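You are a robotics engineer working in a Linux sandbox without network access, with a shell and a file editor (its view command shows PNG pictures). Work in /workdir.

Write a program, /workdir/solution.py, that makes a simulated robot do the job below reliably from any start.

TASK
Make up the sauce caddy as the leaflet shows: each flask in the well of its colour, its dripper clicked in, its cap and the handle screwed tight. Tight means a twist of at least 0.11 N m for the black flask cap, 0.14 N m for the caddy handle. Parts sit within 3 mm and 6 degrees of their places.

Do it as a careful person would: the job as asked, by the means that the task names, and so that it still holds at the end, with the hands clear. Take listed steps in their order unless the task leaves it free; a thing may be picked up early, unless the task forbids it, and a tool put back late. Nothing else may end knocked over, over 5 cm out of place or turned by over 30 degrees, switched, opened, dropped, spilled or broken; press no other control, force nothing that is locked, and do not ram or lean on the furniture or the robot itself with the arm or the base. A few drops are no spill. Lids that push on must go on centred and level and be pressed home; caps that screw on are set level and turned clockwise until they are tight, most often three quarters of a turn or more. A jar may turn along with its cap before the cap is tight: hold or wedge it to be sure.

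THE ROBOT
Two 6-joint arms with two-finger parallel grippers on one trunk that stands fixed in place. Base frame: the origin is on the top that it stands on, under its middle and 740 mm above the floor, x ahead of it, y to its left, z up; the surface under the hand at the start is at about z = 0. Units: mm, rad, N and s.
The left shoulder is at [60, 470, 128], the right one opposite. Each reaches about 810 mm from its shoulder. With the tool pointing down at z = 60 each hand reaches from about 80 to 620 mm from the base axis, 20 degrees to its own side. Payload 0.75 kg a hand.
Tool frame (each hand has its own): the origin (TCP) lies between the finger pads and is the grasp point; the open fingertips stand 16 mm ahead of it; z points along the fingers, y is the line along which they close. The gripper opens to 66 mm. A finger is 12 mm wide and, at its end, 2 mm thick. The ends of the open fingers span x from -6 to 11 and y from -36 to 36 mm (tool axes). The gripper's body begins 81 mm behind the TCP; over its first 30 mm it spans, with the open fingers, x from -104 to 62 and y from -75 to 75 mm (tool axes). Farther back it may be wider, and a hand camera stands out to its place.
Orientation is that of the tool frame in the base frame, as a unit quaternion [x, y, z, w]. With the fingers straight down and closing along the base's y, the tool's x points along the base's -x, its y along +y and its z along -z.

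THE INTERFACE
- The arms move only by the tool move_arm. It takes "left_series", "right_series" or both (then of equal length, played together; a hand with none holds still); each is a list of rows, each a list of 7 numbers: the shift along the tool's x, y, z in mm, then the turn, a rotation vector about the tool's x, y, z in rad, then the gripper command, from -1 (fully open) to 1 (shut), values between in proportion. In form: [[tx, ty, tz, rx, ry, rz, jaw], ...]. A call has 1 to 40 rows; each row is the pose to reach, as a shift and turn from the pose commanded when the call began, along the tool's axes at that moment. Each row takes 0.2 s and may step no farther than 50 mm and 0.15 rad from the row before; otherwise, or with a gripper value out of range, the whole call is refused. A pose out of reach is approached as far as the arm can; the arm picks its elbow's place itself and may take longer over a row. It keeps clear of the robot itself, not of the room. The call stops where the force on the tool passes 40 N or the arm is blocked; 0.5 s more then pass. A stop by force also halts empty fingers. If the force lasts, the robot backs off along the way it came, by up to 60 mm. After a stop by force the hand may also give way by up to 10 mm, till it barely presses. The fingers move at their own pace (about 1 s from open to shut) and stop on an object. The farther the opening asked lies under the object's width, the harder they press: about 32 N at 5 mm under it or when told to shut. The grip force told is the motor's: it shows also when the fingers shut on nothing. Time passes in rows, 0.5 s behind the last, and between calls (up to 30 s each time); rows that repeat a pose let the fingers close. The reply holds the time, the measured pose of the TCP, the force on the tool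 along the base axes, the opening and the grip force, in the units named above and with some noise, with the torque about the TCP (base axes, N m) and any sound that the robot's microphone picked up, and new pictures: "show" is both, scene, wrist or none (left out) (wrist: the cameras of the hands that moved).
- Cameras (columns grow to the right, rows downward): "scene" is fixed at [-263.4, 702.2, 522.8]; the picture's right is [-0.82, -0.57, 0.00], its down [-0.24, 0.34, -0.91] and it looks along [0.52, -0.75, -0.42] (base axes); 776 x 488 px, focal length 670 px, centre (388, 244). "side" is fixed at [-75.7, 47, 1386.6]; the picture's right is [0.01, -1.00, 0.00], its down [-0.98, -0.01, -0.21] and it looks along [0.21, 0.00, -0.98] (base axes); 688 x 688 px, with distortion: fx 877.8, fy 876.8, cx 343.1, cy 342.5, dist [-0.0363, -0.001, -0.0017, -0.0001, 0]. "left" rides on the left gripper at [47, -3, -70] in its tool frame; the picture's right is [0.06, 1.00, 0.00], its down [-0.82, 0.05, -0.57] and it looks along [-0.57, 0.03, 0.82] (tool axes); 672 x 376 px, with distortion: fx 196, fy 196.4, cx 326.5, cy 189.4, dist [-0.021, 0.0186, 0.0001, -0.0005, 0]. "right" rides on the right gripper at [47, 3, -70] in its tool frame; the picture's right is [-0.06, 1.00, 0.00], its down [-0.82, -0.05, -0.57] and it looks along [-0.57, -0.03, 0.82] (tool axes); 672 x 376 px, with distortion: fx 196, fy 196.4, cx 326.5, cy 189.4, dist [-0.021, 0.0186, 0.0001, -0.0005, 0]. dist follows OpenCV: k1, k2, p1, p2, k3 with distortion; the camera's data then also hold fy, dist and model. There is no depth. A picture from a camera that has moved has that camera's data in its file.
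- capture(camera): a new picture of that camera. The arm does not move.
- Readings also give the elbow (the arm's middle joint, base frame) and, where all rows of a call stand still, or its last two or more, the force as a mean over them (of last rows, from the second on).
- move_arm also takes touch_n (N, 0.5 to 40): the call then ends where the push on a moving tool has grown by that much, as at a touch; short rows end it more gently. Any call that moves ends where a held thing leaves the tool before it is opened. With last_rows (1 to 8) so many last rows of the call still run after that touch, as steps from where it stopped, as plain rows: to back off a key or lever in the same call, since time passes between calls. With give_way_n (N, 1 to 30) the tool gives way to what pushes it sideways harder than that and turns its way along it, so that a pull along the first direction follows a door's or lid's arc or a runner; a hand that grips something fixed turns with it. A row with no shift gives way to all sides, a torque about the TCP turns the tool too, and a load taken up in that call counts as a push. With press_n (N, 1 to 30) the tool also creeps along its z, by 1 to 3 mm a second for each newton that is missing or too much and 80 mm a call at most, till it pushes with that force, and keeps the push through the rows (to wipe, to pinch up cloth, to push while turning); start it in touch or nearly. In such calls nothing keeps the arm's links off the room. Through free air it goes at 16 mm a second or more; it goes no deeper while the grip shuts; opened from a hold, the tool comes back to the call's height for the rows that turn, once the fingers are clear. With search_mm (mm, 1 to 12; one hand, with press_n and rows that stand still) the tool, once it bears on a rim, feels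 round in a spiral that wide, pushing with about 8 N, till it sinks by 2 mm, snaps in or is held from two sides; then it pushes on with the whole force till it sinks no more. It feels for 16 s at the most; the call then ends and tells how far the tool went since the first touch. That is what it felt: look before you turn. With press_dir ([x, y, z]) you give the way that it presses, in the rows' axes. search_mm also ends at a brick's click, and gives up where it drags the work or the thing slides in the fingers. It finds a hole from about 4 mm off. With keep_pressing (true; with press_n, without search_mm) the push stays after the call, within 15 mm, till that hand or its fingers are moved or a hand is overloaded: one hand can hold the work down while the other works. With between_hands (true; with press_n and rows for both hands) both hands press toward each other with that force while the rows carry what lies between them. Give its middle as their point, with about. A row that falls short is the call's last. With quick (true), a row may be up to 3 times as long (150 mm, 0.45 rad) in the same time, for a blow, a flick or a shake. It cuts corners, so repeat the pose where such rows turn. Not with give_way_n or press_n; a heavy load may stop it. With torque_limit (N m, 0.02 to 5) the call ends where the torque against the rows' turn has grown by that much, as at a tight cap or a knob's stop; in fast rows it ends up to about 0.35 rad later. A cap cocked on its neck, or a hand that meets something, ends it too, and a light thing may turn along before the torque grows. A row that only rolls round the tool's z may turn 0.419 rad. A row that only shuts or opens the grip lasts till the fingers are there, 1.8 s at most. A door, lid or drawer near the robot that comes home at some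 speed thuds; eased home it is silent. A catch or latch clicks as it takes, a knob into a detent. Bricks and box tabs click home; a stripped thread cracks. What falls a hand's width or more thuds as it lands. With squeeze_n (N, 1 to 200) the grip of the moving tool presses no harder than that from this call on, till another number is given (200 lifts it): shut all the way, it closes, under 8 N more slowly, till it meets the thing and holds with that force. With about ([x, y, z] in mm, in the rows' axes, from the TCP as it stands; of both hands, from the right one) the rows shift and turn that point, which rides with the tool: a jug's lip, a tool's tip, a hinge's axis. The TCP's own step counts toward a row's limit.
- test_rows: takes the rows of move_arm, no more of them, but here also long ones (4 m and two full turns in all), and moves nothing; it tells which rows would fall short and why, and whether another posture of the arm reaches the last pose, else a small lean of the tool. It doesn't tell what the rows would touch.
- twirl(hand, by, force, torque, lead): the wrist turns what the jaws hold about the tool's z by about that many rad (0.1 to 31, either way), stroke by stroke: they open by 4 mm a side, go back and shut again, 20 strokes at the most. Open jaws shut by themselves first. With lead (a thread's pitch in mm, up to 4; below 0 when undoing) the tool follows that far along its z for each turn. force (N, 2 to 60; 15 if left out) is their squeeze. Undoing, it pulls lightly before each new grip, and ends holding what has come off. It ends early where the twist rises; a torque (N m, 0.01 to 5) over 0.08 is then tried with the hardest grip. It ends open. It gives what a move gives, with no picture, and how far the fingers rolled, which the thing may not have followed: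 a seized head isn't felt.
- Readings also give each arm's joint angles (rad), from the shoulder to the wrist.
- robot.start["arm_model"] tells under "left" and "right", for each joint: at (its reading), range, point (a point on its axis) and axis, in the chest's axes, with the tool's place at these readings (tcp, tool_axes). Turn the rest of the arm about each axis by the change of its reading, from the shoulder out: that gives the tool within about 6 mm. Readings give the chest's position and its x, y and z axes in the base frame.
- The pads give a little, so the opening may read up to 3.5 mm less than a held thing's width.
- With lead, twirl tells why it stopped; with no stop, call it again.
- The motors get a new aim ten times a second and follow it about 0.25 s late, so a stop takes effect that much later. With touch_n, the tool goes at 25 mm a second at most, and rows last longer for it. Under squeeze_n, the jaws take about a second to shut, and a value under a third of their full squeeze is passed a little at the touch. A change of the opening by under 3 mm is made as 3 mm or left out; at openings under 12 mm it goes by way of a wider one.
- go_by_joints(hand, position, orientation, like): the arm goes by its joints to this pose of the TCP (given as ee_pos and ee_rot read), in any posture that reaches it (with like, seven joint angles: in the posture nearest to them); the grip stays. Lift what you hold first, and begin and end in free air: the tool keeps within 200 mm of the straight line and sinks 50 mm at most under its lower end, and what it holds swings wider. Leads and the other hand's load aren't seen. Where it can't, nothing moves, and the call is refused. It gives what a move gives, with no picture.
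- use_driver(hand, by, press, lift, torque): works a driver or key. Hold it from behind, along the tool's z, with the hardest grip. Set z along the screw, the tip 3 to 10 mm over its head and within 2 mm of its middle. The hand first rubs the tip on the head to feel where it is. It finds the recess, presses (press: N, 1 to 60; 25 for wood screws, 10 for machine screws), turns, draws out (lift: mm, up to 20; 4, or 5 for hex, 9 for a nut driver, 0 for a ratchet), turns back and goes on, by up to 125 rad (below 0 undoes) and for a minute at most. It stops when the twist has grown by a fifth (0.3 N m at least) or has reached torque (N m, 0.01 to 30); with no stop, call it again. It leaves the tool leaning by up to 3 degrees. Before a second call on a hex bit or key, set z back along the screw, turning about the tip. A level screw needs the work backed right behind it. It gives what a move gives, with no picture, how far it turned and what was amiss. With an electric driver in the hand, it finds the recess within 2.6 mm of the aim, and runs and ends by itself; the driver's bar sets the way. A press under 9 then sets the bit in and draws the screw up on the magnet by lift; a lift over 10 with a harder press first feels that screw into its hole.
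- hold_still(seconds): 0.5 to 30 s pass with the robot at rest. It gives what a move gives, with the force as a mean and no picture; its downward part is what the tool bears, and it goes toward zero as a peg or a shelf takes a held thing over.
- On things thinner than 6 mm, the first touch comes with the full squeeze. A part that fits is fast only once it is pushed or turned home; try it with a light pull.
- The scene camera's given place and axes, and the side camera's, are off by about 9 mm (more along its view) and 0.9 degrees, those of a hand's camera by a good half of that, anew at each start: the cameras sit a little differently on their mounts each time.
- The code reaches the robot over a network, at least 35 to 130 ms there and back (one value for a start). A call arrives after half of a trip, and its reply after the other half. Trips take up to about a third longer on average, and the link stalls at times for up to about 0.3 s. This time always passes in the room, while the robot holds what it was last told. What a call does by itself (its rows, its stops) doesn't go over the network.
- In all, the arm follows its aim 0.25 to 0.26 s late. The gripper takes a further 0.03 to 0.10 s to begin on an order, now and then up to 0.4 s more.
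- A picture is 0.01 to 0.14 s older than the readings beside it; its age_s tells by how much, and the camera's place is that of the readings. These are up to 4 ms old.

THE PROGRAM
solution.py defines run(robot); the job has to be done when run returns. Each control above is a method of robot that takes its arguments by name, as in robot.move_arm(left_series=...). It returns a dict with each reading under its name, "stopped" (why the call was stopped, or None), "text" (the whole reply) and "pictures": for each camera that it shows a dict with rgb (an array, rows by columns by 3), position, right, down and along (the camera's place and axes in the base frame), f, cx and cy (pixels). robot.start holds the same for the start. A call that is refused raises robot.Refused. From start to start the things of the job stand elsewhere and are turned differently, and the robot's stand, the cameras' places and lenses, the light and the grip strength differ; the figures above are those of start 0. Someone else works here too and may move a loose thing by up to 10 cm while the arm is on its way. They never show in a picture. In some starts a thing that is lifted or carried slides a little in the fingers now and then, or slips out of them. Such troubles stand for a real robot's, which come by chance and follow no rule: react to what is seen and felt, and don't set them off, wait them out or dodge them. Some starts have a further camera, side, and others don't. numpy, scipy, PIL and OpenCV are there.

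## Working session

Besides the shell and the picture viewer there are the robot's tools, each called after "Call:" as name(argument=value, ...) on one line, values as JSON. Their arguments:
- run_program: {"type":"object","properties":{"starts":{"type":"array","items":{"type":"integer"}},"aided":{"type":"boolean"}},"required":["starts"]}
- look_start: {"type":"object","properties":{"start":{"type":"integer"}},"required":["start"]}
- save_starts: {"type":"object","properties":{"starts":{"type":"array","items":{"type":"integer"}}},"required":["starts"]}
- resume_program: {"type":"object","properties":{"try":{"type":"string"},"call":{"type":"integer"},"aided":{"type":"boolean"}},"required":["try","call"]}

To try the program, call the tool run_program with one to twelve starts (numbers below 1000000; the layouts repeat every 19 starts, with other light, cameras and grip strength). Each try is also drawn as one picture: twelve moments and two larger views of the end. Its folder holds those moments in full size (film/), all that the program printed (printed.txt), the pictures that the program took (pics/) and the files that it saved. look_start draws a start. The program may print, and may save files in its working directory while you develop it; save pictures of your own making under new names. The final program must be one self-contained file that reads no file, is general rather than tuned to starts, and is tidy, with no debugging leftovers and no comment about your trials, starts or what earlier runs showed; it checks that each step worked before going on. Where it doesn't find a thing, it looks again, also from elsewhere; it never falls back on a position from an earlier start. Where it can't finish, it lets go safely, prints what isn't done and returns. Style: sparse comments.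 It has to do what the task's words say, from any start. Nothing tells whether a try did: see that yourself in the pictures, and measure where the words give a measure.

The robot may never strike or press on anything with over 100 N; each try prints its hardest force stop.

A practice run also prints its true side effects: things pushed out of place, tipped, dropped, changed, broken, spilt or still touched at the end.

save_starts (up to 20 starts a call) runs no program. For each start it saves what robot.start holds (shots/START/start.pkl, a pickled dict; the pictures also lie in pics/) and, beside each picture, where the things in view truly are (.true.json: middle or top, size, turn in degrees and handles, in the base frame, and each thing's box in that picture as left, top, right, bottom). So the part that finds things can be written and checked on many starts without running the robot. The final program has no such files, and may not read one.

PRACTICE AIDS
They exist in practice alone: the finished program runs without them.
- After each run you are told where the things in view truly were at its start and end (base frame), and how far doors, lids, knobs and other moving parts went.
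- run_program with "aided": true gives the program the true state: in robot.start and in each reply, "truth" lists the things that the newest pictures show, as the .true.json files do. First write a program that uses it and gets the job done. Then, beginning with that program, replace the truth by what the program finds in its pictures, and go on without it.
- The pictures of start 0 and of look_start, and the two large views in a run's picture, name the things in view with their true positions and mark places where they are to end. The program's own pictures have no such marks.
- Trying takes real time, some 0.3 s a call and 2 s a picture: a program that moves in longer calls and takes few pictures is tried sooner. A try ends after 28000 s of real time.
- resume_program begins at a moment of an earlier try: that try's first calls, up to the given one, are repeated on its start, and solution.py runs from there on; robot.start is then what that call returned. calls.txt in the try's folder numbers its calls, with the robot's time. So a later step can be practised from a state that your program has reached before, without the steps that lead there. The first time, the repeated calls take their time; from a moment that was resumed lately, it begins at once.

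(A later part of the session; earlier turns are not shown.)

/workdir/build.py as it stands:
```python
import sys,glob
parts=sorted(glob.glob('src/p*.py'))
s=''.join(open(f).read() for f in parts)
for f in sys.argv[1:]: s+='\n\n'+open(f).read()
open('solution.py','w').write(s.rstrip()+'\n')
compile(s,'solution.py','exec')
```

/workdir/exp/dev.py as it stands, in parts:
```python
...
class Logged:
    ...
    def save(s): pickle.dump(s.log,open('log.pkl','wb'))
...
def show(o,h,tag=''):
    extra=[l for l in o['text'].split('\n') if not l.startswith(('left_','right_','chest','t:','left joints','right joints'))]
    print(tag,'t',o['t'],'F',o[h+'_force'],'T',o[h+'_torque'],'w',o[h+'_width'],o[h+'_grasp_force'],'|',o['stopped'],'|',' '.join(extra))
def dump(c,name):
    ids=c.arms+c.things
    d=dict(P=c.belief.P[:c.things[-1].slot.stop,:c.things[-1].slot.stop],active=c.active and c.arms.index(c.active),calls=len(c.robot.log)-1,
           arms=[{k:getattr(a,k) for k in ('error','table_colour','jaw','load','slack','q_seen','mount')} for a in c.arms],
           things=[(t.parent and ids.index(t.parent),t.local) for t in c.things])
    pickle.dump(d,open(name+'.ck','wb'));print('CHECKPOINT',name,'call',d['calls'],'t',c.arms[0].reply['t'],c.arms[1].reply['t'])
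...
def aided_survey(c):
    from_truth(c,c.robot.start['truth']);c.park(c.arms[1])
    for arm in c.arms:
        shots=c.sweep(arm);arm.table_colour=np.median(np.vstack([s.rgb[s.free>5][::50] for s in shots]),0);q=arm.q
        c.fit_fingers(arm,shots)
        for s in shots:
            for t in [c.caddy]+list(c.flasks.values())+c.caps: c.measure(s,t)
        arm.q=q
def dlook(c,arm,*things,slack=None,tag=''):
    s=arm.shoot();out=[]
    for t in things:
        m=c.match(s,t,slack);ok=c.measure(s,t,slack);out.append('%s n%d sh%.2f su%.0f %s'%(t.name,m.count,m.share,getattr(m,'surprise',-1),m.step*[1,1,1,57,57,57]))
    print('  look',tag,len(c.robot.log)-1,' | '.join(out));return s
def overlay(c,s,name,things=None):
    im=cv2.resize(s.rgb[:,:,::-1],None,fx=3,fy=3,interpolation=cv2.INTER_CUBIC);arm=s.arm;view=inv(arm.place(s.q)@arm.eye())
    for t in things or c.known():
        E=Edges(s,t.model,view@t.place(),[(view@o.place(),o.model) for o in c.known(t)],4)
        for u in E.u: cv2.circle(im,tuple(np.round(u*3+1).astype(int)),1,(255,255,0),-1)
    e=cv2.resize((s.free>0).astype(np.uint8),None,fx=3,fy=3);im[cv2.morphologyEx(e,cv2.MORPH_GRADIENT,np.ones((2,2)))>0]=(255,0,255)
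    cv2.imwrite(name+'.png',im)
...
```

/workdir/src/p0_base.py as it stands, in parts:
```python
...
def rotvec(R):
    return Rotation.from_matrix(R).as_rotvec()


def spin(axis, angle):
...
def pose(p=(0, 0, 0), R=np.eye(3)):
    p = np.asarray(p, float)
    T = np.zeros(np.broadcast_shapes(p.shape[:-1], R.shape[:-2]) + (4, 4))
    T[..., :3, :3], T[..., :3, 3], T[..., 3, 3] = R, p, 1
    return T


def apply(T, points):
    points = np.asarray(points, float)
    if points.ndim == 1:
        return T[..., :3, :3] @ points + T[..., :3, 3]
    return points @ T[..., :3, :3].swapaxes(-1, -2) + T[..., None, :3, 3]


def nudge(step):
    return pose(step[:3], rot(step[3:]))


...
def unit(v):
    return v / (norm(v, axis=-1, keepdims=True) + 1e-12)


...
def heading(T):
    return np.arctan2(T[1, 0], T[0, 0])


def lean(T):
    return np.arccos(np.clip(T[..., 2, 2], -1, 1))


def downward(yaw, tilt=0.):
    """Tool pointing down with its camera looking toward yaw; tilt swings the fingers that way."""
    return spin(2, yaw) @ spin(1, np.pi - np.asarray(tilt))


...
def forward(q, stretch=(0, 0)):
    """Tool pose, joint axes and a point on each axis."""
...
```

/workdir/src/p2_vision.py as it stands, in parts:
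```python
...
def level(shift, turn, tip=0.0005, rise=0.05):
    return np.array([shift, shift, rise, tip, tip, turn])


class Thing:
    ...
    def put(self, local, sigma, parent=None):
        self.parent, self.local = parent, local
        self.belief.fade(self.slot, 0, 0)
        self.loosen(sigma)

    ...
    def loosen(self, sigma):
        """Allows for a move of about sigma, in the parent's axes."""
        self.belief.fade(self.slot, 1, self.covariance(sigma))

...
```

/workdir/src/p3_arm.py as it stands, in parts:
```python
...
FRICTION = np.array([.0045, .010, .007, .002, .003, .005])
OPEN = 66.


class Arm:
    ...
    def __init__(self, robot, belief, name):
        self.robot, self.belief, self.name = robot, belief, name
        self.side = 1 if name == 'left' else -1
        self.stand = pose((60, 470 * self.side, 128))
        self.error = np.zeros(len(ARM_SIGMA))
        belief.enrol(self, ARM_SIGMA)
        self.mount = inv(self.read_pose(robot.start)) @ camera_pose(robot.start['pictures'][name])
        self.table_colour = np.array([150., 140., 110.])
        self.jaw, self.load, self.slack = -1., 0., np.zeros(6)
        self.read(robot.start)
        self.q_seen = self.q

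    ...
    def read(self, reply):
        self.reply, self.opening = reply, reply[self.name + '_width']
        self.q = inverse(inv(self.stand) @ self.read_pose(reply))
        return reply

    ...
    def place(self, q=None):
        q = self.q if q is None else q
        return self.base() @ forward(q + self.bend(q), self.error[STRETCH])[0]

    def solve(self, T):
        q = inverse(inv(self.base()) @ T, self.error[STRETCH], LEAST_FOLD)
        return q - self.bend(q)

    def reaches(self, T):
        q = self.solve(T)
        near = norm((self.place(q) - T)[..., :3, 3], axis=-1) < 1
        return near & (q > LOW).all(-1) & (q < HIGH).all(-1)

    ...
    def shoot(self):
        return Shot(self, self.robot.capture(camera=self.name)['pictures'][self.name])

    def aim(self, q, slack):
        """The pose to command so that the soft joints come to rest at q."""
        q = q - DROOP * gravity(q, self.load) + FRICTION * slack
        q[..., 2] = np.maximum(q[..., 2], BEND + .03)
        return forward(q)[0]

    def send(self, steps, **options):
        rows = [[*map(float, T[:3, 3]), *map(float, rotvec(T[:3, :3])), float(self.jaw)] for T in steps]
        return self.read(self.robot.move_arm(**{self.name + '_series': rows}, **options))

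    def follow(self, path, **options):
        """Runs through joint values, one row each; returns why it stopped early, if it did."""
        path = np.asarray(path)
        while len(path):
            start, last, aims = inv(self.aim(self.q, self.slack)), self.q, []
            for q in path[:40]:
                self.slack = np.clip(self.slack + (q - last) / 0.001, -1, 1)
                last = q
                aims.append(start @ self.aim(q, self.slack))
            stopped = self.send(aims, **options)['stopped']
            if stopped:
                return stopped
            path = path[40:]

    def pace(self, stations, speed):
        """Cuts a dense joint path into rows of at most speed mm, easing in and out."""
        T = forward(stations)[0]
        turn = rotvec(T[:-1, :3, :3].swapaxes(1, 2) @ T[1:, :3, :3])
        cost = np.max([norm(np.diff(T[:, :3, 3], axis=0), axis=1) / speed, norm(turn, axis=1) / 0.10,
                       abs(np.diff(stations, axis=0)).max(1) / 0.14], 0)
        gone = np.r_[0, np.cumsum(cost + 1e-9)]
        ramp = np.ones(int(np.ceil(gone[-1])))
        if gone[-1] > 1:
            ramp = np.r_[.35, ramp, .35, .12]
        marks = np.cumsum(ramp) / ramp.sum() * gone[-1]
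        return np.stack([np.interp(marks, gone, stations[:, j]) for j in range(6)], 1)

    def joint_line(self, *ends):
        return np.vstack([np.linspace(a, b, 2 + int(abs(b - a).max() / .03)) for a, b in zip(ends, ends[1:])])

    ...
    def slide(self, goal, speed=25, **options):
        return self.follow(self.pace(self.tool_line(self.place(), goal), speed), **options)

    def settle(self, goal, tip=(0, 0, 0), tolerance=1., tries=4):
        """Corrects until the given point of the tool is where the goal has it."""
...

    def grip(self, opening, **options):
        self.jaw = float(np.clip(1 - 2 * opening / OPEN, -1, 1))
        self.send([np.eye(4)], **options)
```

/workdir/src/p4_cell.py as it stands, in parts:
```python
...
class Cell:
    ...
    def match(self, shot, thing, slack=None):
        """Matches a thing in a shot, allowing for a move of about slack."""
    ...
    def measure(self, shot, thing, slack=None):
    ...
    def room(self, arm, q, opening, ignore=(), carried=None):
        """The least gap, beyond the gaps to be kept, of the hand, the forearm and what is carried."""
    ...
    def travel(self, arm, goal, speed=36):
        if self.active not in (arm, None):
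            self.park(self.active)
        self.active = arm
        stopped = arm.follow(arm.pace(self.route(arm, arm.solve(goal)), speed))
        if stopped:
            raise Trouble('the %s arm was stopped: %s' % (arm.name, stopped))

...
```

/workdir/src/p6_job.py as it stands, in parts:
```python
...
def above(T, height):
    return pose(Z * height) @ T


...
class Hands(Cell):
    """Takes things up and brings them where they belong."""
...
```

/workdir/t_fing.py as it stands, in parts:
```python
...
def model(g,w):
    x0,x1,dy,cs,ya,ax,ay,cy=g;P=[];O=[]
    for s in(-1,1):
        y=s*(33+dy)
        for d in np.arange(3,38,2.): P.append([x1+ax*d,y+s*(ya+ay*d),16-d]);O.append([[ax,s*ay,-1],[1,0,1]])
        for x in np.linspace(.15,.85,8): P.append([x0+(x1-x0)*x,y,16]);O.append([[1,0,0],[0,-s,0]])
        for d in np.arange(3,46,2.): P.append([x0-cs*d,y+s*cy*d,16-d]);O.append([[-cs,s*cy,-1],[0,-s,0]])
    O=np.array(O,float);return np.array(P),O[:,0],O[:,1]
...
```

```bash
cd /workdir && cut -c1-170 runs/012_start0/printed.txt | head -30
```

```text
blocked 230 290
blocked 400 230
touch t 62.0 F [-3.0, -2.1, 11.2] T [-0.2, 0.22, 0.02] w 0.0 24.9 | None | 
(0, 0, -4) [-4.39 -2.41 -2.09  0.08 -2.63  4.26] [-4.26, -3.46, 14.55] [-0.23, 0.23, -0.03] [0.86 1.25 3.8 ] None
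(0, 0, -4) [-4.61  3.5   0.76 -0.2  -3.83  3.77] [-5.93, -5.53, 17.09] [-0.26, 0.2, -0.02] [1.79 2.5  3.83] None
(0, 0, -4) [-4.13 11.08  0.7  -1.9  -3.59  6.84] [-7.54, -7.76, 20.42] [-0.32, 0.23, -0.03] [2.52 3.15 3.87] None
(0, 0, -4) [-4.62 17.79  1.96  2.04 -5.52  2.66] [-9.53, -10.02, 23.48] [-0.38, 0.28, -0.01] [3.36 3.87 3.79] None
(0, 0, -4) [-4.54 23.58  5.07 -0.35 -6.67  6.21] [-10.95, -11.75, 28.1] [-0.36, 0.28, -0.03] [4.39 5.23 3.82] None
(4, 0, 0) [-11.2   30.07  -7.14   9.3   -1.47  -9.66] [-15.85, -16.51, 28.51] [-0.32, 0.27, -0.03] [4.39 5.26 3.84] None
(-8, 0, 0) [ 1.7  18.51 11.45  2.25 -1.26  5.75] [-9.04, -9.27, 29.13] [-0.35, 0.28, 0.0] [4.52 5.33 3.84] None
(4, 4, 0) [-0.03 31.2  -9.08  5.28 -0.25 -3.81] [-15.95, -18.69, 27.63] [-0.16, 0.14, -0.01] [4.49 5.31 3.81] None
(0, -8, 0) [-9.6  17.08 12.9   8.32 -0.6  -8.18] [-8.68, -7.35, 26.19] [-0.31, 0.19, -0.08] [4.52 5.41 3.77] None
(0, 4, 0) [-3.98 25.4  -1.93  6.59  6.97 -2.54] [-12.44, -13.71, 27.19] [-0.15, 0.14, 0.05] [4.52 5.41 3.87] None
(0, 0, 8) [-3.04  7.56 -0.41  9.37 16.9  -6.94] [-6.22, -6.15, 15.6] [0.03, -0.02, 0.03] [4.59 5.39 3.85] None
(0, 0, 8) [ -3.    -8.96  -0.51  16.03  25.51 -15.16] [1.23, 2.01, 6.42] [0.2, -0.2, 0.03] [4.35 5.04 3.91] None
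touch t 86.5 F [1.1, 1.5, 3.0] T [-0.02, 0.08, 0.06] w 0.0 24.8 | None | 
(0, 0, -4) [  4.61  -2.12   2.76  -2.25 -13.82   5.48] [-0.76, -1.6, 9.88] [-0.14, 0.11, 0.06] [0.09 1.09 1.46] None
(0, 0, -4) [  4.4    5.1    6.34  -2.46 -24.61   5.64] [-1.3, -2.84, 16.62] [-0.31, 0.22, 0.04] [-0.01  1.09  1.46] None
(0, 0, -4) [  3.87  13.23   8.37  -1.28 -33.12   5.71] [-2.68, -5.7, 23.85] [-0.5, 0.36, 0.0] [0.02 1.1  1.44] None
(0, 0, -4) [  3.91  22.21   9.    -2.07 -39.94   6.38] [-3.86, -7.89, 30.39] [-0.7, 0.45, 0.06] [-0.05  1.14  1.43] None
(0, 0, -4) [  3.74  32.32   7.68  -1.48 -44.31   6.06] [-4.38, -9.41, 36.62] [-0.81, 0.48, 0.04] [0.   1.08 1.41] None
(4, 0, 0) [  0.91  36.83  -0.29   4.03 -41.61  -4.32] [-6.57, -12.91, 36.31] [0.04, -0.06, 0.03] [ 2.94 -0.46  1.4 ] stopped in row 3 (right hand): the force on the tool 
(-8, 0, 0) [  9.33  29.8   13.3    3.66 -48.04   1.73] [5.57, 6.1, 0.56] [-0.03, 0.01, 0.07] [-0.58  0.53  1.69] None
(4, 4, 0) [ -0.55  43.17  -6.52   3.09 -46.21  -3.46] [-2.07, -6.32, 0.19] [0.05, -0.1, 0.02] [-2.83  1.58  2.61] None
(0, -8, 0) [ -8.6   28.2   16.68   1.97 -49.01  -8.06] [3.13, 7.82, 0.55] [-0.06, 0.03, -0.04] [-3.37  0.85  1.79] None
(0, 4, 0) [ -5.27  37.01   0.51   3.16 -47.15  -5.48] [-0.89, -1.6, -0.69] [0.05, -0.07, 0.03] [-3.92 -0.03  1.61] None
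(0, 0, 8) [ -4.73  22.05  -4.7    3.56 -44.18  -5.41] [-0.45, -0.66, -3.51] [0.03, -0.06, 0.0] [-5.22 -3.24  1.99] None
(0, 0, 8) [ -4.56  18.46  -2.58   2.77 -47.13  -4.75] [-0.37, -0.29, -4.19] [0.05, -0.09, 0.01] [-5.55 -3.55  9.04] None
```

```bash
cd /workdir && python - <<'E'
s=open('src/p3_arm.py').read()
s=s.replace("""OPEN = 66.
""","""GIVE = np.array([.0037, .0037, .0037, .018, .018, .018])
OPEN = 66.
""")
s=s.replace("self.jaw, self.load, self.slack = -1., 0., np.zeros(6)","self.jaw, self.load, self.slack, self.aimed = -1., 0., np.zeros(6), None")
old=s[s.index("    def follow("):s.index("    def pace(")]
new='''    def follow(self, path, touching=False, **options):
        """Runs through joint values, one row each; returns why it stopped early, if it did.

        In free air each move starts from the readings, after a touch from the last aim.
        """
        for first in range(0, len(path), 40):
            last = self.q if self.aimed is None else self.aimed
            start, aims = inv(self.aim(last, self.slack)), []
            for q in path[first:first + 40]:
                self.slack = np.clip(self.slack + (q - last) / 0.001, -1, 1)
                last = q
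                aims.append(start @ self.aim(q, self.slack))
            stopped = self.send(aims, **options)['stopped']
            self.aimed = last if touching and not stopped else None
            if stopped:
                return stopped

'''
s=s.replace(old,new)
s=s.replace('''    def grip(self''','''    def push(self, q, tip, force):
        """Aims beyond q so that the springy joints push with this force at a point of the tool."""
        T, axes, points = forward(q)
        beyond = q + GIVE * (np.cross(axes, apply(T, tip) - points) @ force) / 1000
        line = self.joint_line(self.q if self.aimed is None else self.aimed, beyond)
        return self.follow(self.pace(line, 5), touching=True)

    def grip(self''')
open('src/p3_arm.py','w').write(s)
E
cat > exp/e6.py <<'E'
def tr(r,name):
    return [(t['centre'],t.get('tilt'),t['yaw']) for t in r.last_truth if name in t['name']]
def run(robot):
    r=Logged(robot);c=Hands(r)
    try:
        aided_survey(c);H=c.handle;arm=c.arms[1];h=arm.name
        H.loosen(level(3,.25))
        c.travel(arm,pose((170,-100,200),downward(1.5)))
        for i in range(2): s=dlook(c,arm,c.caddy,H)
        overlay(c,s,'a0');print(H.place(),tr(r,'handle'))
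        knob=apply(H.place(),(0,0,159.5));a=-H.place()[:3,2];yaw=np.arctan2(a[1],a[0]);a=unit(a*(1,1,0))
        G=pose((*knob[:2],20),downward(yaw));print('reach',arm.reaches(G),arm.solve(G),c.room(arm,arm.solve(G)[None],50,[H]))
        arm.grip(54);c.travel(arm,above(G,50));s=dlook(c,arm,c.caddy,H);overlay(c,s,'a1')
        knob=apply(H.place(),(0,0,159.5));a=-H.place()[:3,2];yaw=np.arctan2(a[1],a[0]);a=unit(a*(1,1,0));G=pose((*knob[:2],20),downward(yaw))
        arm.slide(G,12);arm.settle(G);s=dlook(c,arm,H);overlay(c,s,'a2');dump(c,'atknob')
        arm.grip(0,squeeze_n=5);show(arm.reply,h,'grip')
        H.put(inv(arm.place())@H.place(),[1,1,1,.02,.02,.02],arm)
        stud=apply(H.place(),(0,0,0));last=4
        for ang in (20,40,60,75,85,90):
            path=[arm.solve(pose(stud*(1,1,0)+Z*(4.5+4*np.cos(p))+(159.5-2*np.sin(p)**4)*(Z*np.sin(p)-a*np.cos(p)),downward(yaw))) for p in np.radians(np.linspace(last,ang,10))];last=ang
            arm.follow(arm.pace(np.array(path),12));s=arm.shoot();show(arm.reply,h,'arc %d'%ang);print(tr(r,'handle'),arm.place()[:3,3])
            cv2.imwrite('b%d.png'%ang,s.rgb[:,:,::-1])
        arm.grip(0,squeeze_n=200);show(arm.reply,h,'grip');arm.slide(above(arm.place(),30));s=arm.shoot();print(tr(r,'handle'),arm.place()[:3,3])
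        H.put(pose((0,0,164),spin(0,np.pi)),[3,.7,3,.01,.1,.001],arm);arm.load=.1
        s=dlook(c,arm,H);s=dlook(c,arm,H);overlay(c,s,'a3');print(H.local,apply(H.place(),H.model.middle),np.degrees(lean(H.place())));dump(c,'upright')
    except Exception: traceback.print_exc(file=sys.stdout)
    finally: r.save()
E
python build.py exp/dev.py exp/e6.py
```

```text
(no output)
```

Call:
run_program(starts=[0], aided=true)

```text
start 0: the program ran to its end; ended at 84 s after 58 calls; force stops 0; side effects: caddy handle is still touched; picture: runs/013_start0/film.png
truly, at the start (base frame, mm): sauce caddy middle [281.0, 52.0, 20.0], turned -85.0 degrees; red sauce flask middle [242.0, 180.0, 62.0], turned 144.0 degrees; yellow sauce flask middle [357.0, 323.0, 62.0], turned -52.0 degrees; green sauce flask middle [122.0, 262.0, 62.0], turned -52.0 degrees; brown sauce flask middle [172.0, 355.0, 62.0], turned -129.0 degrees; white dripper middle [295.0, -119.0, 34.0], turned -92.0 degrees; black flask cap middle [139.0, -217.0, 16.0], turned 78.0 degrees; white dripper middle [294.0, -161.0, 34.0], turned -92.0 degrees; black flask cap middle [470.0, -184.0, 16.0], turned 75.0 degrees; white dripper middle [293.0, -203.0, 34.0], turned -92.0 degrees; black flask cap middle [382.0, -308.0, 16.0], turned 177.0 degrees; white dripper middle [292.0, -245.0, 34.0], turned -92.0 degrees; black flask cap middle [218.0, -293.0, 16.0], turned -160.0 degrees; caddy handle middle [140.0, -72.0, 10.0], turned 1.0 degrees; dripper holder middle [293.0, -203.0, 15.0], turned -92.0 degrees; leaflet middle [598.0, 141.0, 133.0], turned -86.0 degrees
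truly, at the end (base frame, mm): sauce caddy middle [281.0, 52.0, 20.0], turned -85.0 degrees; red sauce flask middle [242.0, 180.0, 62.0], turned 144.0 degrees; yellow sauce flask middle [357.0, 323.0, 62.0], turned -52.0 degrees; green sauce flask middle [122.0, 262.0, 62.0], turned -52.0 degrees; brown sauce flask middle [172.0, 355.0, 62.0], turned -129.0 degrees; white dripper middle [295.0, -119.0, 34.0], turned -92.0 degrees; black flask cap middle [139.0, -217.0, 16.0], turned 78.0 degrees; white dripper middle [294.0, -161.0, 34.0], turned -92.0 degrees; black flask cap middle [470.0, -184.0, 16.0], turned 75.0 degrees; white dripper middle [293.0, -203.0, 34.0], turned -92.0 degrees; black flask cap middle [382.0, -308.0, 16.0], turned 177.0 degrees; white dripper middle [292.0, -245.0, 34.0], turned -92.0 degrees; black flask cap middle [218.0, -293.0, 16.0], turned -160.0 degrees; caddy handle middle [137.0, 53.0, 126.0], turned 30.0 degrees; dripper holder middle [293.0, -203.0, 15.0], turned -92.0 degrees
  look  32 caddy n216 sh0.94 su1 [ 0.05  0.96 -0.22  0.02 -0.05 -0.06] | handle n137 sh0.80 su53 [ 22.65  -0.57   3.12  -0.25 -14.48  -0.99]
  look  33 caddy n214 sh0.94 su0 [-0.14  0.1  -0.21 -0.03 -0.02 -0.01] | handle n136 sh0.79 su53 [ 22.58  -0.55   3.17  -0.24 -14.47  -0.99]
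[[  1.    -0.     0.02 138.49]
 [  0.02   0.07  -1.    14.28]
 [  0.     1.     0.07   3.97]
 [  0.     0.     0.     1.  ]] [([140.0, -72.0, 10.0], 86, 1.0)]
reach True [ 1.33  0.17  2.11 -0.02  0.86 -0.25] [3.5]
  look  36 caddy n97 sh0.87 su0 [-0.37  0.2   0.45  0.01  0.    0.01] | handle n163 sh0.82 su45 [ 20.62  -0.44   3.15  -0.4  -14.01  -0.95]
  look  40 handle n192 sh0.44 su12 [ 9.65  0.64  0.87 -0.87 -0.41 -0.02]
CHECKPOINT atknob call 40 t 29.6 65.5
grip t 68.4 F [-0.6, -3.9, 0.8] T [0.07, 0.03, 0.02] w 27.4 4.1 | None | 
arc 20 t 70.3 F [1.0, -0.5, -4.9] T [0.05, -0.03, 0.08] w 27.0 3.6 | None | 
[([140.0, -68.0, 35.0], 68, 14.0)] [ 140.54 -137.55   63.73]
arc 40 t 72.6 F [-0.7, -6.9, -2.0] T [0.04, -0.06, 0.1] w 27.0 2.8 | None | 
[([142.0, -50.0, 60.0], 48, 24.0)] [ 141.79 -107.23  109.75]
arc 60 t 75.4 F [-0.9, -7.6, -1.2] T [-0.01, -0.02, 0.07] w 26.6 6.2 | None | 
[([138.0, -27.0, 79.0], 27, 29.0)] [138.4  -65.38 143.43]
arc 75 t 77.4 F [-1.6, -8.9, -2.7] T [0.03, -0.06, 0.07] w 26.6 6.2 | None | 
[([139.0, 12.0, 94.0], 27, 29.0)] [139.84 -26.05 158.37]
arc 85 t 79.3 F [-1.2, -10.6, -3.6] T [0.07, 0.06, 0.04] w 26.6 6.1 | None | 
[([139.0, 37.0, 99.0], 27, 29.0)] [138.96   0.03 164.21]
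arc 90 t 80.9 F [-0.8, -12.0, -3.7] T [0.06, -0.07, 0.05] w 26.6 5.7 | None | 
[([137.0, 51.0, 96.0], 27, 30.0)] [137.47  14.07 160.85]
grip t 82.2 F [-0.5, -4.9, -1.4] T [-0.06, -0.06, 0.04] w 25.9 30.4 | None | 
[([137.0, 53.0, 126.0], 27, 30.0)] [137.38  15.33 190.41]
  look  57 handle n146 sh0.25 su2 [ 0.81 -0.21  2.33  0.51 -3.07 -0.  ]
  look  58 handle n143 sh0.27 su2 [ 0.23 -0.23  2.55  0.57 -2.74 -0.  ]
[[  1.   0.   0.   0.]
 [  0.  -1.  -0.   0.]
 [  0.   0.  -1. 164.]
 [  0.   0.   0.   1.]] [137.57  15.47 112.73] 0.3675325019521392
CHECKPOINT upright call 58 t 29.6 83.8
```

```bash
cd /workdir && R=runs/013_start0 && python - <<'E'
import cv2,numpy as np
R='/workdir/runs/013_start0/'
ims=[cv2.resize(cv2.imread(R+n+'.png'),(672,376),interpolation=cv2.INTER_AREA) for n in ('a1','a2','b20','b40','b60','a3')]
cv2.imwrite('/workdir/v/a.png',np.vstack([np.hstack(ims[i:i+2]) for i in (0,2,4)]));print('ok')
E
```

```text
ok
```

View /workdir/v/a.png

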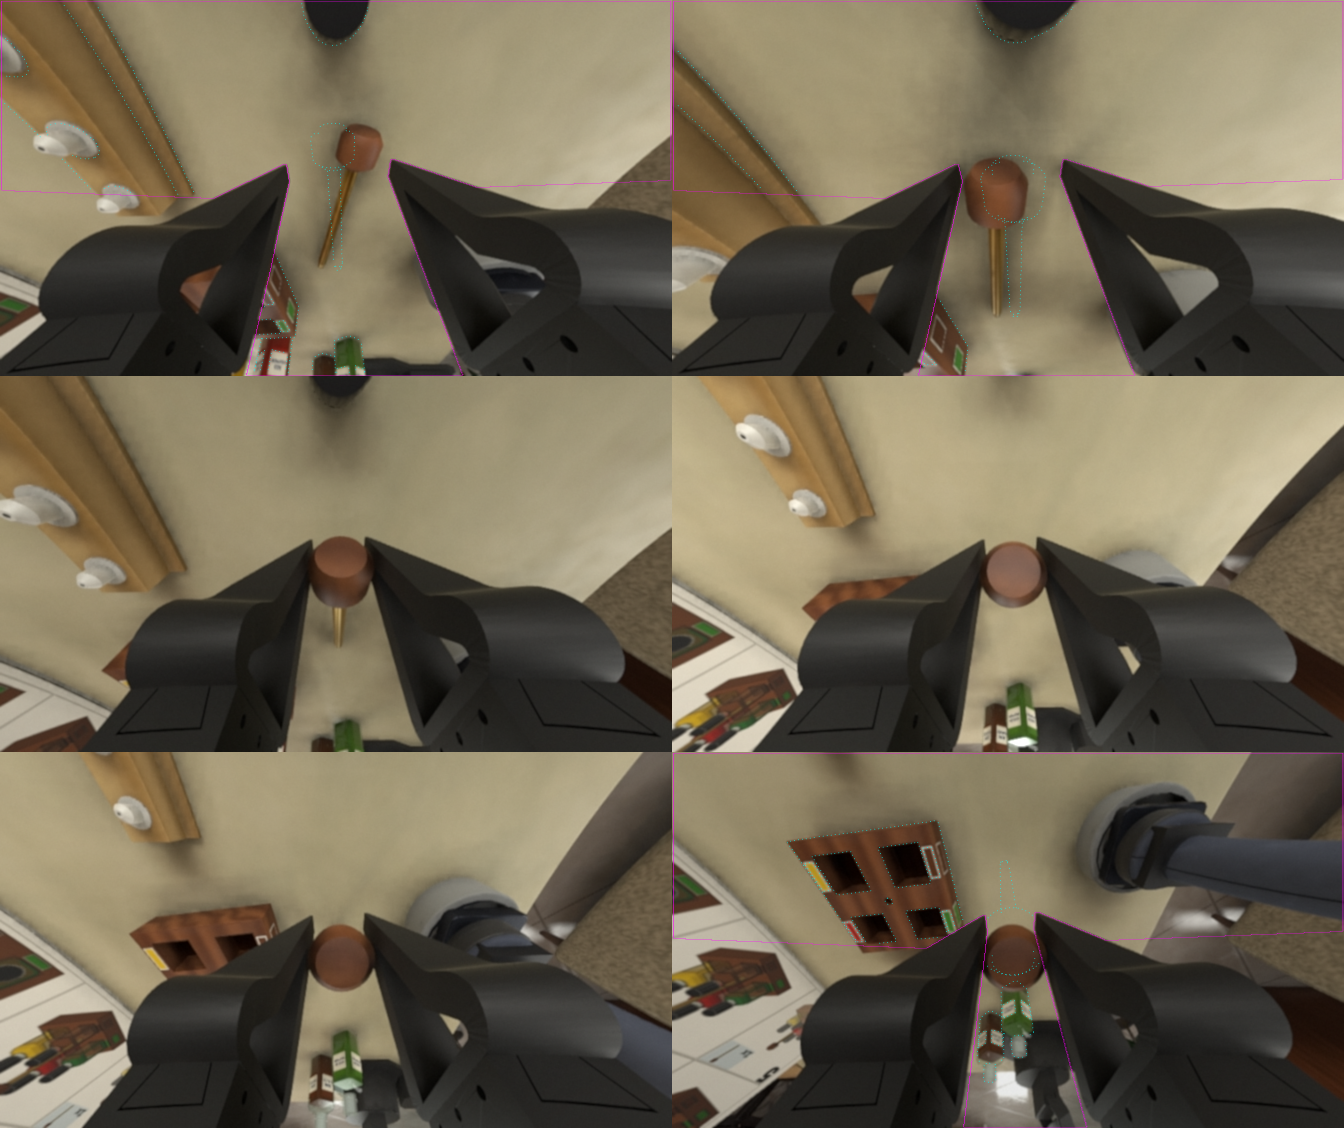

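```bash
cd /workdir && cat > exp/e6.py <<'E'
def tr(r,name):
    return [(t['centre'],t.get('tilt'),t['yaw']) for t in r.last_truth if name in t['name']]
def force(c,s,t,slack=None):
    m=c.match(s,t,slack);t.local=t.local@nudge(m.step);print('  forced',m.share,m.count,m.step*[1,1,1,57,57,57])
def run(robot):
    r=Logged(robot);c=Hands(r)
    try:
        aided_survey(c);H=c.handle;arm=c.arms[1];h=arm.name
        H.loosen(level(12,.25))
        c.travel(arm,pose((170,-100,200),downward(1.5)));s=dlook(c,arm,c.caddy);force(c,s,H);c.measure(s,H)
        def where():
            knob=apply(H.place(),(0,0,159.5));a=unit(-H.place()[:3,2]*(1,1,0));return a,pose((*knob[:2],20.5),downward(np.arctan2(-a[1],-a[0])))
        a,G=where();print('reach',arm.reaches(G),arm.solve(G),c.room(arm,arm.solve(G)[None],50,[H]))
        arm.grip(54);c.travel(arm,above(G,60));s=dlook(c,arm,c.caddy,H,slack=level(1,.01));overlay(c,s,'a1')
        a,G=where();arm.slide(G,12);arm.settle(G);s=dlook(c,arm,H);overlay(c,s,'a2');dump(c,'atknob')
        arm.grip(0,squeeze_n=4);show(arm.reply,h,'grip')
        stud=apply(H.place(),(0,0,0));last=4;H.put(inv(arm.place())@H.place(),[1,1,1,.02,.02,.02],arm);arm.load=.1
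        for ang in (40,60,75,90):
            path=[arm.solve(pose(stud*(1,1,0)+Z*(4.5+4*np.cos(p))+(159.5-5*np.sin(p)**2)*(Z*np.sin(p)-a*np.cos(p)),G[:3,:3])) for p in np.radians(np.linspace(last,ang,10))];last=ang
            arm.follow(arm.pace(np.array(path),10),touching=True);s=arm.shoot();show(arm.reply,h,'arc %d'%ang);print(tr(r,'handle'),arm.place()[:3,3])
            cv2.imwrite('b%d.png'%ang,s.rgb[:,:,::-1])
        arm.grip(0,squeeze_n=200);show(arm.reply,h,'grip');z=arm.place()[2,3];arm.slide(above(arm.place(),30));s=arm.shoot();print(tr(r,'handle'),arm.place()[:3,3])
        H.put(pose((0,0,z),spin(0,np.pi))@pose((0,0,159.5))@inv(pose((0,0,159.5))),[10,1.5,2,.01,.07,.001],arm)
        force(c,s,H);s=dlook(c,arm,H);overlay(c,s,'a3');print(H.local,apply(H.place(),H.model.middle),np.degrees(lean(H.place())));dump(c,'upright')
        seat=lambda:c.caddy.place()@pose((0,0,40));turn=pose(R=spin(2,heading(H.place())-heading(seat())+1.5))
        goal=lambda z,d=(0,0):pose((*d,z))@seat()@turn@inv(H.local)
        rel=lambda:(lambda T:np.r_[T[:3,3],rotvec(T[:3,:3])*57])(inv(seat()@turn)@H.place())
        c.travel(arm,goal(25));s=dlook(c,arm,c.caddy,H);overlay(c,s,'a4');print(tr(r,'handle'),tr(r,'sauce caddy'),apply(H.place(),H.model.middle))
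        for j in range(8):
            arm.slide(goal(7),10);s=dlook(c,arm,c.caddy,H,slack=level(.3,.002))
            if j==0: overlay(c,s,'a5')
            arm.settle(goal(3),H.local[:3,3],.6,5);a=rel();arm.slide(goal(-7),4,touching=True);print('DIRECT',a,rel());show(arm.reply,h,'in');s=arm.shoot();print(tr(r,'handle'))
            if rel()[2]<-3 and j>3: break
        overlay(c,s,'a6');dump(c,'inhole')
    except Exception: traceback.print_exc(file=sys.stdout)
    finally: r.save()
E
python build.py exp/dev.py exp/e6.py
```

```text
(no output)
```

Call:
run_program(starts=[0], aided=true)

```text
start 0: the program ran to its end; ended at 60 s after 33 calls; force stops 0; side effects: none; picture: runs/014_start0/film.png
truly, at the start (base frame, mm): sauce caddy middle [281.0, 52.0, 20.0], turned -85.0 degrees; red sauce flask middle [242.0, 180.0, 62.0], turned 144.0 degrees; yellow sauce flask middle [357.0, 323.0, 62.0], turned -52.0 degrees; green sauce flask middle [122.0, 262.0, 62.0], turned -52.0 degrees; brown sauce flask middle [172.0, 355.0, 62.0], turned -129.0 degrees; white dripper middle [295.0, -119.0, 34.0], turned -92.0 degrees; black flask cap middle [139.0, -217.0, 16.0], turned 78.0 degrees; white dripper middle [294.0, -161.0, 34.0], turned -92.0 degrees; black flask cap middle [470.0, -184.0, 16.0], turned 75.0 degrees; white dripper middle [293.0, -203.0, 34.0], turned -92.0 degrees; black flask cap middle [382.0, -308.0, 16.0], turned 177.0 degrees; white dripper middle [292.0, -245.0, 34.0], turned -92.0 degrees; black flask cap middle [218.0, -293.0, 16.0], turned -160.0 degrees; caddy handle middle [140.0, -72.0, 10.0], turned 1.0 degrees; dripper holder middle [293.0, -203.0, 15.0], turned -92.0 degrees; leaflet middle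 [598.0, 141.0, 133.0], turned -86.0 degrees
truly, at the end (base frame, mm): sauce caddy middle [281.0, 52.0, 20.0], turned -85.0 degrees; red sauce flask middle [242.0, 180.0, 62.0], turned 144.0 degrees; yellow sauce flask middle [357.0, 323.0, 62.0], turned -52.0 degrees; green sauce flask middle [122.0, 262.0, 62.0], turned -52.0 degrees; brown sauce flask middle [172.0, 355.0, 62.0], turned -129.0 degrees; white dripper middle [295.0, -119.0, 34.0], turned -92.0 degrees; black flask cap middle [139.0, -217.0, 16.0], turned 78.0 degrees; white dripper middle [294.0, -161.0, 34.0], turned -92.0 degrees; black flask cap middle [470.0, -184.0, 16.0], turned 75.0 degrees; white dripper middle [293.0, -203.0, 34.0], turned -92.0 degrees; black flask cap middle [382.0, -308.0, 16.0], turned 177.0 degrees; white dripper middle [292.0, -245.0, 34.0], turned -92.0 degrees; black flask cap middle [218.0, -293.0, 16.0], turned -160.0 degrees; caddy handle middle [140.0, -72.0, 10.0], turned 1.0 degrees; dripper holder middle [293.0, -203.0, 15.0], turned -92.0 degrees
  look  32 caddy n213 sh0.94 su1 [-0.06  1.   -0.03  0.04 -0.03 -0.05]
  forced 0.7794117647058824 136 [ 23.2   -0.32   3.13  -0.31 -14.71  -1.03]
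reach False [ 1.39  0.16  2.12 -0.02  0.86 -3.08] [4.]
Traceback (most recent call last):
  File "solution.py", line 958, in run
    arm.grip(54);c.travel(arm,above(G,60));s=dlook(c,arm,c.caddy,H,slack=level(1,.01));overlay(c,s,'a1')
                 ~~~~~~~~^^^^^^^^^^^^^^^^^
  File "solution.py", line 791, in travel
    stopped = arm.follow(arm.pace(self.route(arm, arm.solve(goal)), speed))
                                  ~~~~~~~~~~^^^^^^^^^^^^^^^^^^^^^^
  File "solution.py", line 784, in route
    raise Trouble('no free way for the %s arm' % arm.name)
<run_path>.Trouble: no free way for the right arm
```

```bash
cd /workdir && sed -i 's/np.arctan2(-a\[1\],-a\[0\])/np.arctan2(a[1],a[0])/' exp/e6.py && python build.py exp/dev.py exp/e6.py
```

```text
(no output)
```

Call:
run_program(starts=[0], aided=true)

```text
start 0: the program ran to its end; ended at 124 s after 101 calls; force stops 0; side effects: caddy handle is still touched; picture: runs/015_start0/film.png
truly, at the start (base frame, mm): sauce caddy middle [281.0, 52.0, 20.0], turned -85.0 degrees; red sauce flask middle [242.0, 180.0, 62.0], turned 144.0 degrees; yellow sauce flask middle [357.0, 323.0, 62.0], turned -52.0 degrees; green sauce flask middle [122.0, 262.0, 62.0], turned -52.0 degrees; brown sauce flask middle [172.0, 355.0, 62.0], turned -129.0 degrees; white dripper middle [295.0, -119.0, 34.0], turned -92.0 degrees; black flask cap middle [139.0, -217.0, 16.0], turned 78.0 degrees; white dripper middle [294.0, -161.0, 34.0], turned -92.0 degrees; black flask cap middle [470.0, -184.0, 16.0], turned 75.0 degrees; white dripper middle [293.0, -203.0, 34.0], turned -92.0 degrees; black flask cap middle [382.0, -308.0, 16.0], turned 177.0 degrees; white dripper middle [292.0,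 -245.0, 34.0], turned -92.0 degrees; black flask cap middle [218.0, -293.0, 16.0], turned -160.0 degrees; caddy handle middle [140.0, -72.0, 10.0], turned 1.0 degrees; dripper holder middle [293.0, -203.0, 15.0], turned -92.0 degrees; leaflet middle [598.0, 141.0, 133.0], turned -86.0 degrees
truly, at the end (base frame, mm): sauce caddy middle [281.0, 52.0, 20.0], turned -85.0 degrees; red sauce flask middle [242.0, 180.0, 62.0], turned 144.0 degrees; yellow sauce flask middle [357.0, 323.0, 62.0], turned -52.0 degrees; green sauce flask middle [122.0, 262.0, 62.0], turned -52.0 degrees; brown sauce flask middle [172.0, 355.0, 62.0], turned -129.0 degrees; white dripper middle [295.0, -119.0, 34.0], turned -92.0 degrees; black flask cap middle [139.0, -217.0, 16.0], turned 78.0 degrees; white dripper middle [294.0, -161.0, 34.0], turned -92.0 degrees; black flask cap middle [470.0, -184.0, 16.0], turned 75.0 degrees; white dripper middle [293.0, -203.0, 34.0], turned -92.0 degrees; black flask cap middle [382.0, -308.0, 16.0], turned 177.0 degrees; white dripper middle [292.0, -245.0, 34.0], turned -92.0 degrees; black flask cap middle [218.0, -293.0, 16.0], turned -160.0 degrees; caddy handle middle [200.0, 53.0, 167.0], turned 93.0 degrees; dripper holder middle [293.0, -203.0, 15.0], turned -92.0 degrees; leaflet middle [598.0, 141.0, 133.0], turned -86.0 degrees
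| None | 
[([176.0, 80.0, 145.0], 83, 9.0)] [160.04  10.36 160.07]
grip t 81.5 F [-0.4, 0.8, 1.0] T [-0.12, 0.09, 0.06] w 27.8 29.5 | None | 
[([177.0, 80.0, 177.0], 83, 9.0)] [161.8   11.01 191.19]
  forced 0.4375 128 [ 3.1  -0.15 -0.56 -0.01 -0.15 -0.  ]
  look  54 handle n130 sh0.44 su0 [ 0.9   0.03 -0.07 -0.01 -0.35 -0.  ]
[[  1.     0.    -0.     3.1 ]
 [  0.    -1.    -0.     0.15]
 [ -0.     0.    -1.   160.72]
 [  0.     0.     0.     1.  ]] [160.93   7.47 116.96] 0.5790505174745887
CHECKPOINT upright call 54 t 29.8 83.1
  look  56 caddy n523 sh0.84 su0 [-0.05  0.25  0.07  0.05  0.03 -0.02] | handle n127 sh0.49 su1 [-3.19  0.65 -0.25  0.32  1.08 -0.  ]
[([198.0, 43.0, 195.0], 84, 94.0)] [([281.0, 52.0, 20.0], 0, -85.0)] [269.78  21.64 135.06]
  look  58 caddy n525 sh0.85 su0 [ 0.16  0.13  0.12  0.04  0.03 -0.01] | handle n125 sh0.44 su1 [ 0.87 -1.29 -0.12 -0.41 -0.35  0.01]
DIRECT [ -2.96 -25.44  -9.5    0.07  -0.03  -0.33] [ -2.7  -23.   -18.41   0.08  -0.01   0.08]
in t 96.2 F [0.5, 5.0, 2.0] T [-0.06, 0.08, -0.04] w 27.8 29.5 | None | 
[([201.0, 52.0, 168.0], 84, 94.0)]
  look  67 caddy n529 sh0.86 su0 [ 0.12  0.09  0.07  0.04  0.02 -0.01] | handle n124 sh0.48 su0 [-0.34 -0.65 -0.07 -0.2   0.11  0.  ]
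DIRECT [ -2.02 -24.66 -14.36   0.16   0.02  -0.25] [ -1.87 -21.43 -13.06   0.16  -0.    -0.3 ]
in t 103.6 F [-5.0, -11.5, -4.2] T [0.05, 0.01, -0.04] w 27.8 29.1 | None | 
[([202.0, 53.0, 174.0], 84, 94.0)]
  look  76 caddy n518 sh0.84 su1 [ 0.21 -0.34 -0.13  0.02 -0.   -0.  ] | handle n126 sh0.43 su3 [ 0.51 -1.87 -0.06 -0.61 -0.2   0.01]
DIRECT [ -2.   -23.17  -8.45   0.42  -0.19  -0.32] [ -5.28 -25.74 -21.84  -0.68   0.37   0.31]
in t 110.3 F [-5.3, -12.8, -4.5] T [-0.02, 0.0, -0.04] w 27.8 29.3 | None | 
[([199.0, 51.0, 165.0], 84, 93.0)]
  look  85 caddy n528 sh0.85 su1 [-0.24  0.37  0.07  0.04  0.03 -0.  ] | handle n124 sh0.46 su2 [ 0.88 -1.49 -0.05 -0.48 -0.35  0.01]
DIRECT [ -1.77 -26.23 -14.8   -0.42  -0.15  -0.1 ] [ -3.42 -20.01 -14.6    0.58   0.1    0.11]
in t 117.0 F [-2.5, -5.8, -3.4] T [-0.01, -0.1, -0.1] w 27.8 29.3 | None | 
[([201.0, 54.0, 172.0], 84, 94.0)]
  look  94 caddy n525 sh0.85 su1 [-0.27  0.21  0.17  0.04  0.04  0.02] | handle n123 sh0.40 su1 [-4.82  0.38 -0.25  0.23  1.67 -0.  ]
DIRECT [ -3.17 -26.13  -7.91  -0.03   0.02   0.13] [ -5.05 -22.7  -18.83  -0.08   0.38  -0.15]
in t 124.1 F [-5.3, -10.1, -3.2] T [0.05, 0.01, 0.03] w 27.8 29.5 | None | 
[([200.0, 53.0, 168.0], 84, 93.0)]
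CHECKPOINT inhole call 101 t 29.8 124.1
```

```bash
cd /workdir && head -18 runs/015_start0/printed.txt | cut -c1-200; python - <<'E'
import cv2,numpy as np
R='/workdir/runs/015_start0/'
ims=[cv2.resize(cv2.imread(R+n+'.png'),(672,376),interpolation=cv2.INTER_AREA) for n in ('a1','a2','b40','b60','b75','b90')]
cv2.imwrite('/workdir/v/a.png',np.vstack([np.hstack(ims[i:i+2]) for i in (0,2,4)]));print('ok')
E
```

```text
  look  32 caddy n214 sh0.94 su1 [-0.33  0.75  0.15  0.03  0.01 -0.03]
  forced 0.8014705882352942 136 [ 23.01  -0.29   3.17  -0.24 -14.67  -1.02]
reach True [ 1.39  0.16  2.12 -0.02  0.86  0.06] [4.]
  look  35 caddy n194 sh0.93 su1 [-0.98  0.42  0.21 -0.04 -0.04  0.02] | handle n154 sh0.81 su2 [-1.59  0.06  0.14 -0.28  0.4   0.  ]
  look  41 handle n199 sh0.69 su1 [-0.12 -0.17  0.54 -0.06  0.11  0.03]
CHECKPOINT atknob call 41 t 29.8 67.3
grip t 70.6 F [0.4, 2.7, 0.1] T [0.05, -0.05, 0.01] w 28.9 3.9 | None | 
arc 40 t 73.7 F [-2.3, -5.5, -1.8] T [0.04, 0.02, -0.02] w 28.9 4.0 | None | 
[([148.0, -38.0, 95.0], 84, 8.0)] [ 131.59 -107.66  108.56]
arc 60 t 76.2 F [-1.9, -7.3, -2.6] T [0.04, -0.03, -0.08] w 28.9 4.0 | None | 
[([158.0, 4.0, 126.0], 83, 9.0)] [142.42 -65.13 140.54]
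arc 75 t 78.4 F [-2.3, -9.3, -2.9] T [0.08, 0.0, -0.08] w 28.9 3.5 | None | 
[([168.0, 40.0, 142.0], 83, 9.0)] [151.65 -29.56 156.13]
arc 90 t 80.7 F [-3.0, -10.1, -3.3] T [0.05, -0.05, -0.07] w 28.9 3.9 | None | 
[([176.0, 80.0, 145.0], 83, 9.0)] [160.04  10.36 160.07]
grip t 81.5 F [-0.4, 0.8, 1.0] T [-0.12, 0.09, 0.06] w 27.8 29.5 | None | 
[([177.0, 80.0, 177.0], 83, 9.0)] [161.8   11.01 191.19]
  forced 0.4375 128 [ 3.1  -0.15 -0.56 -0.01 -0.15 -0.  ]
ok
```

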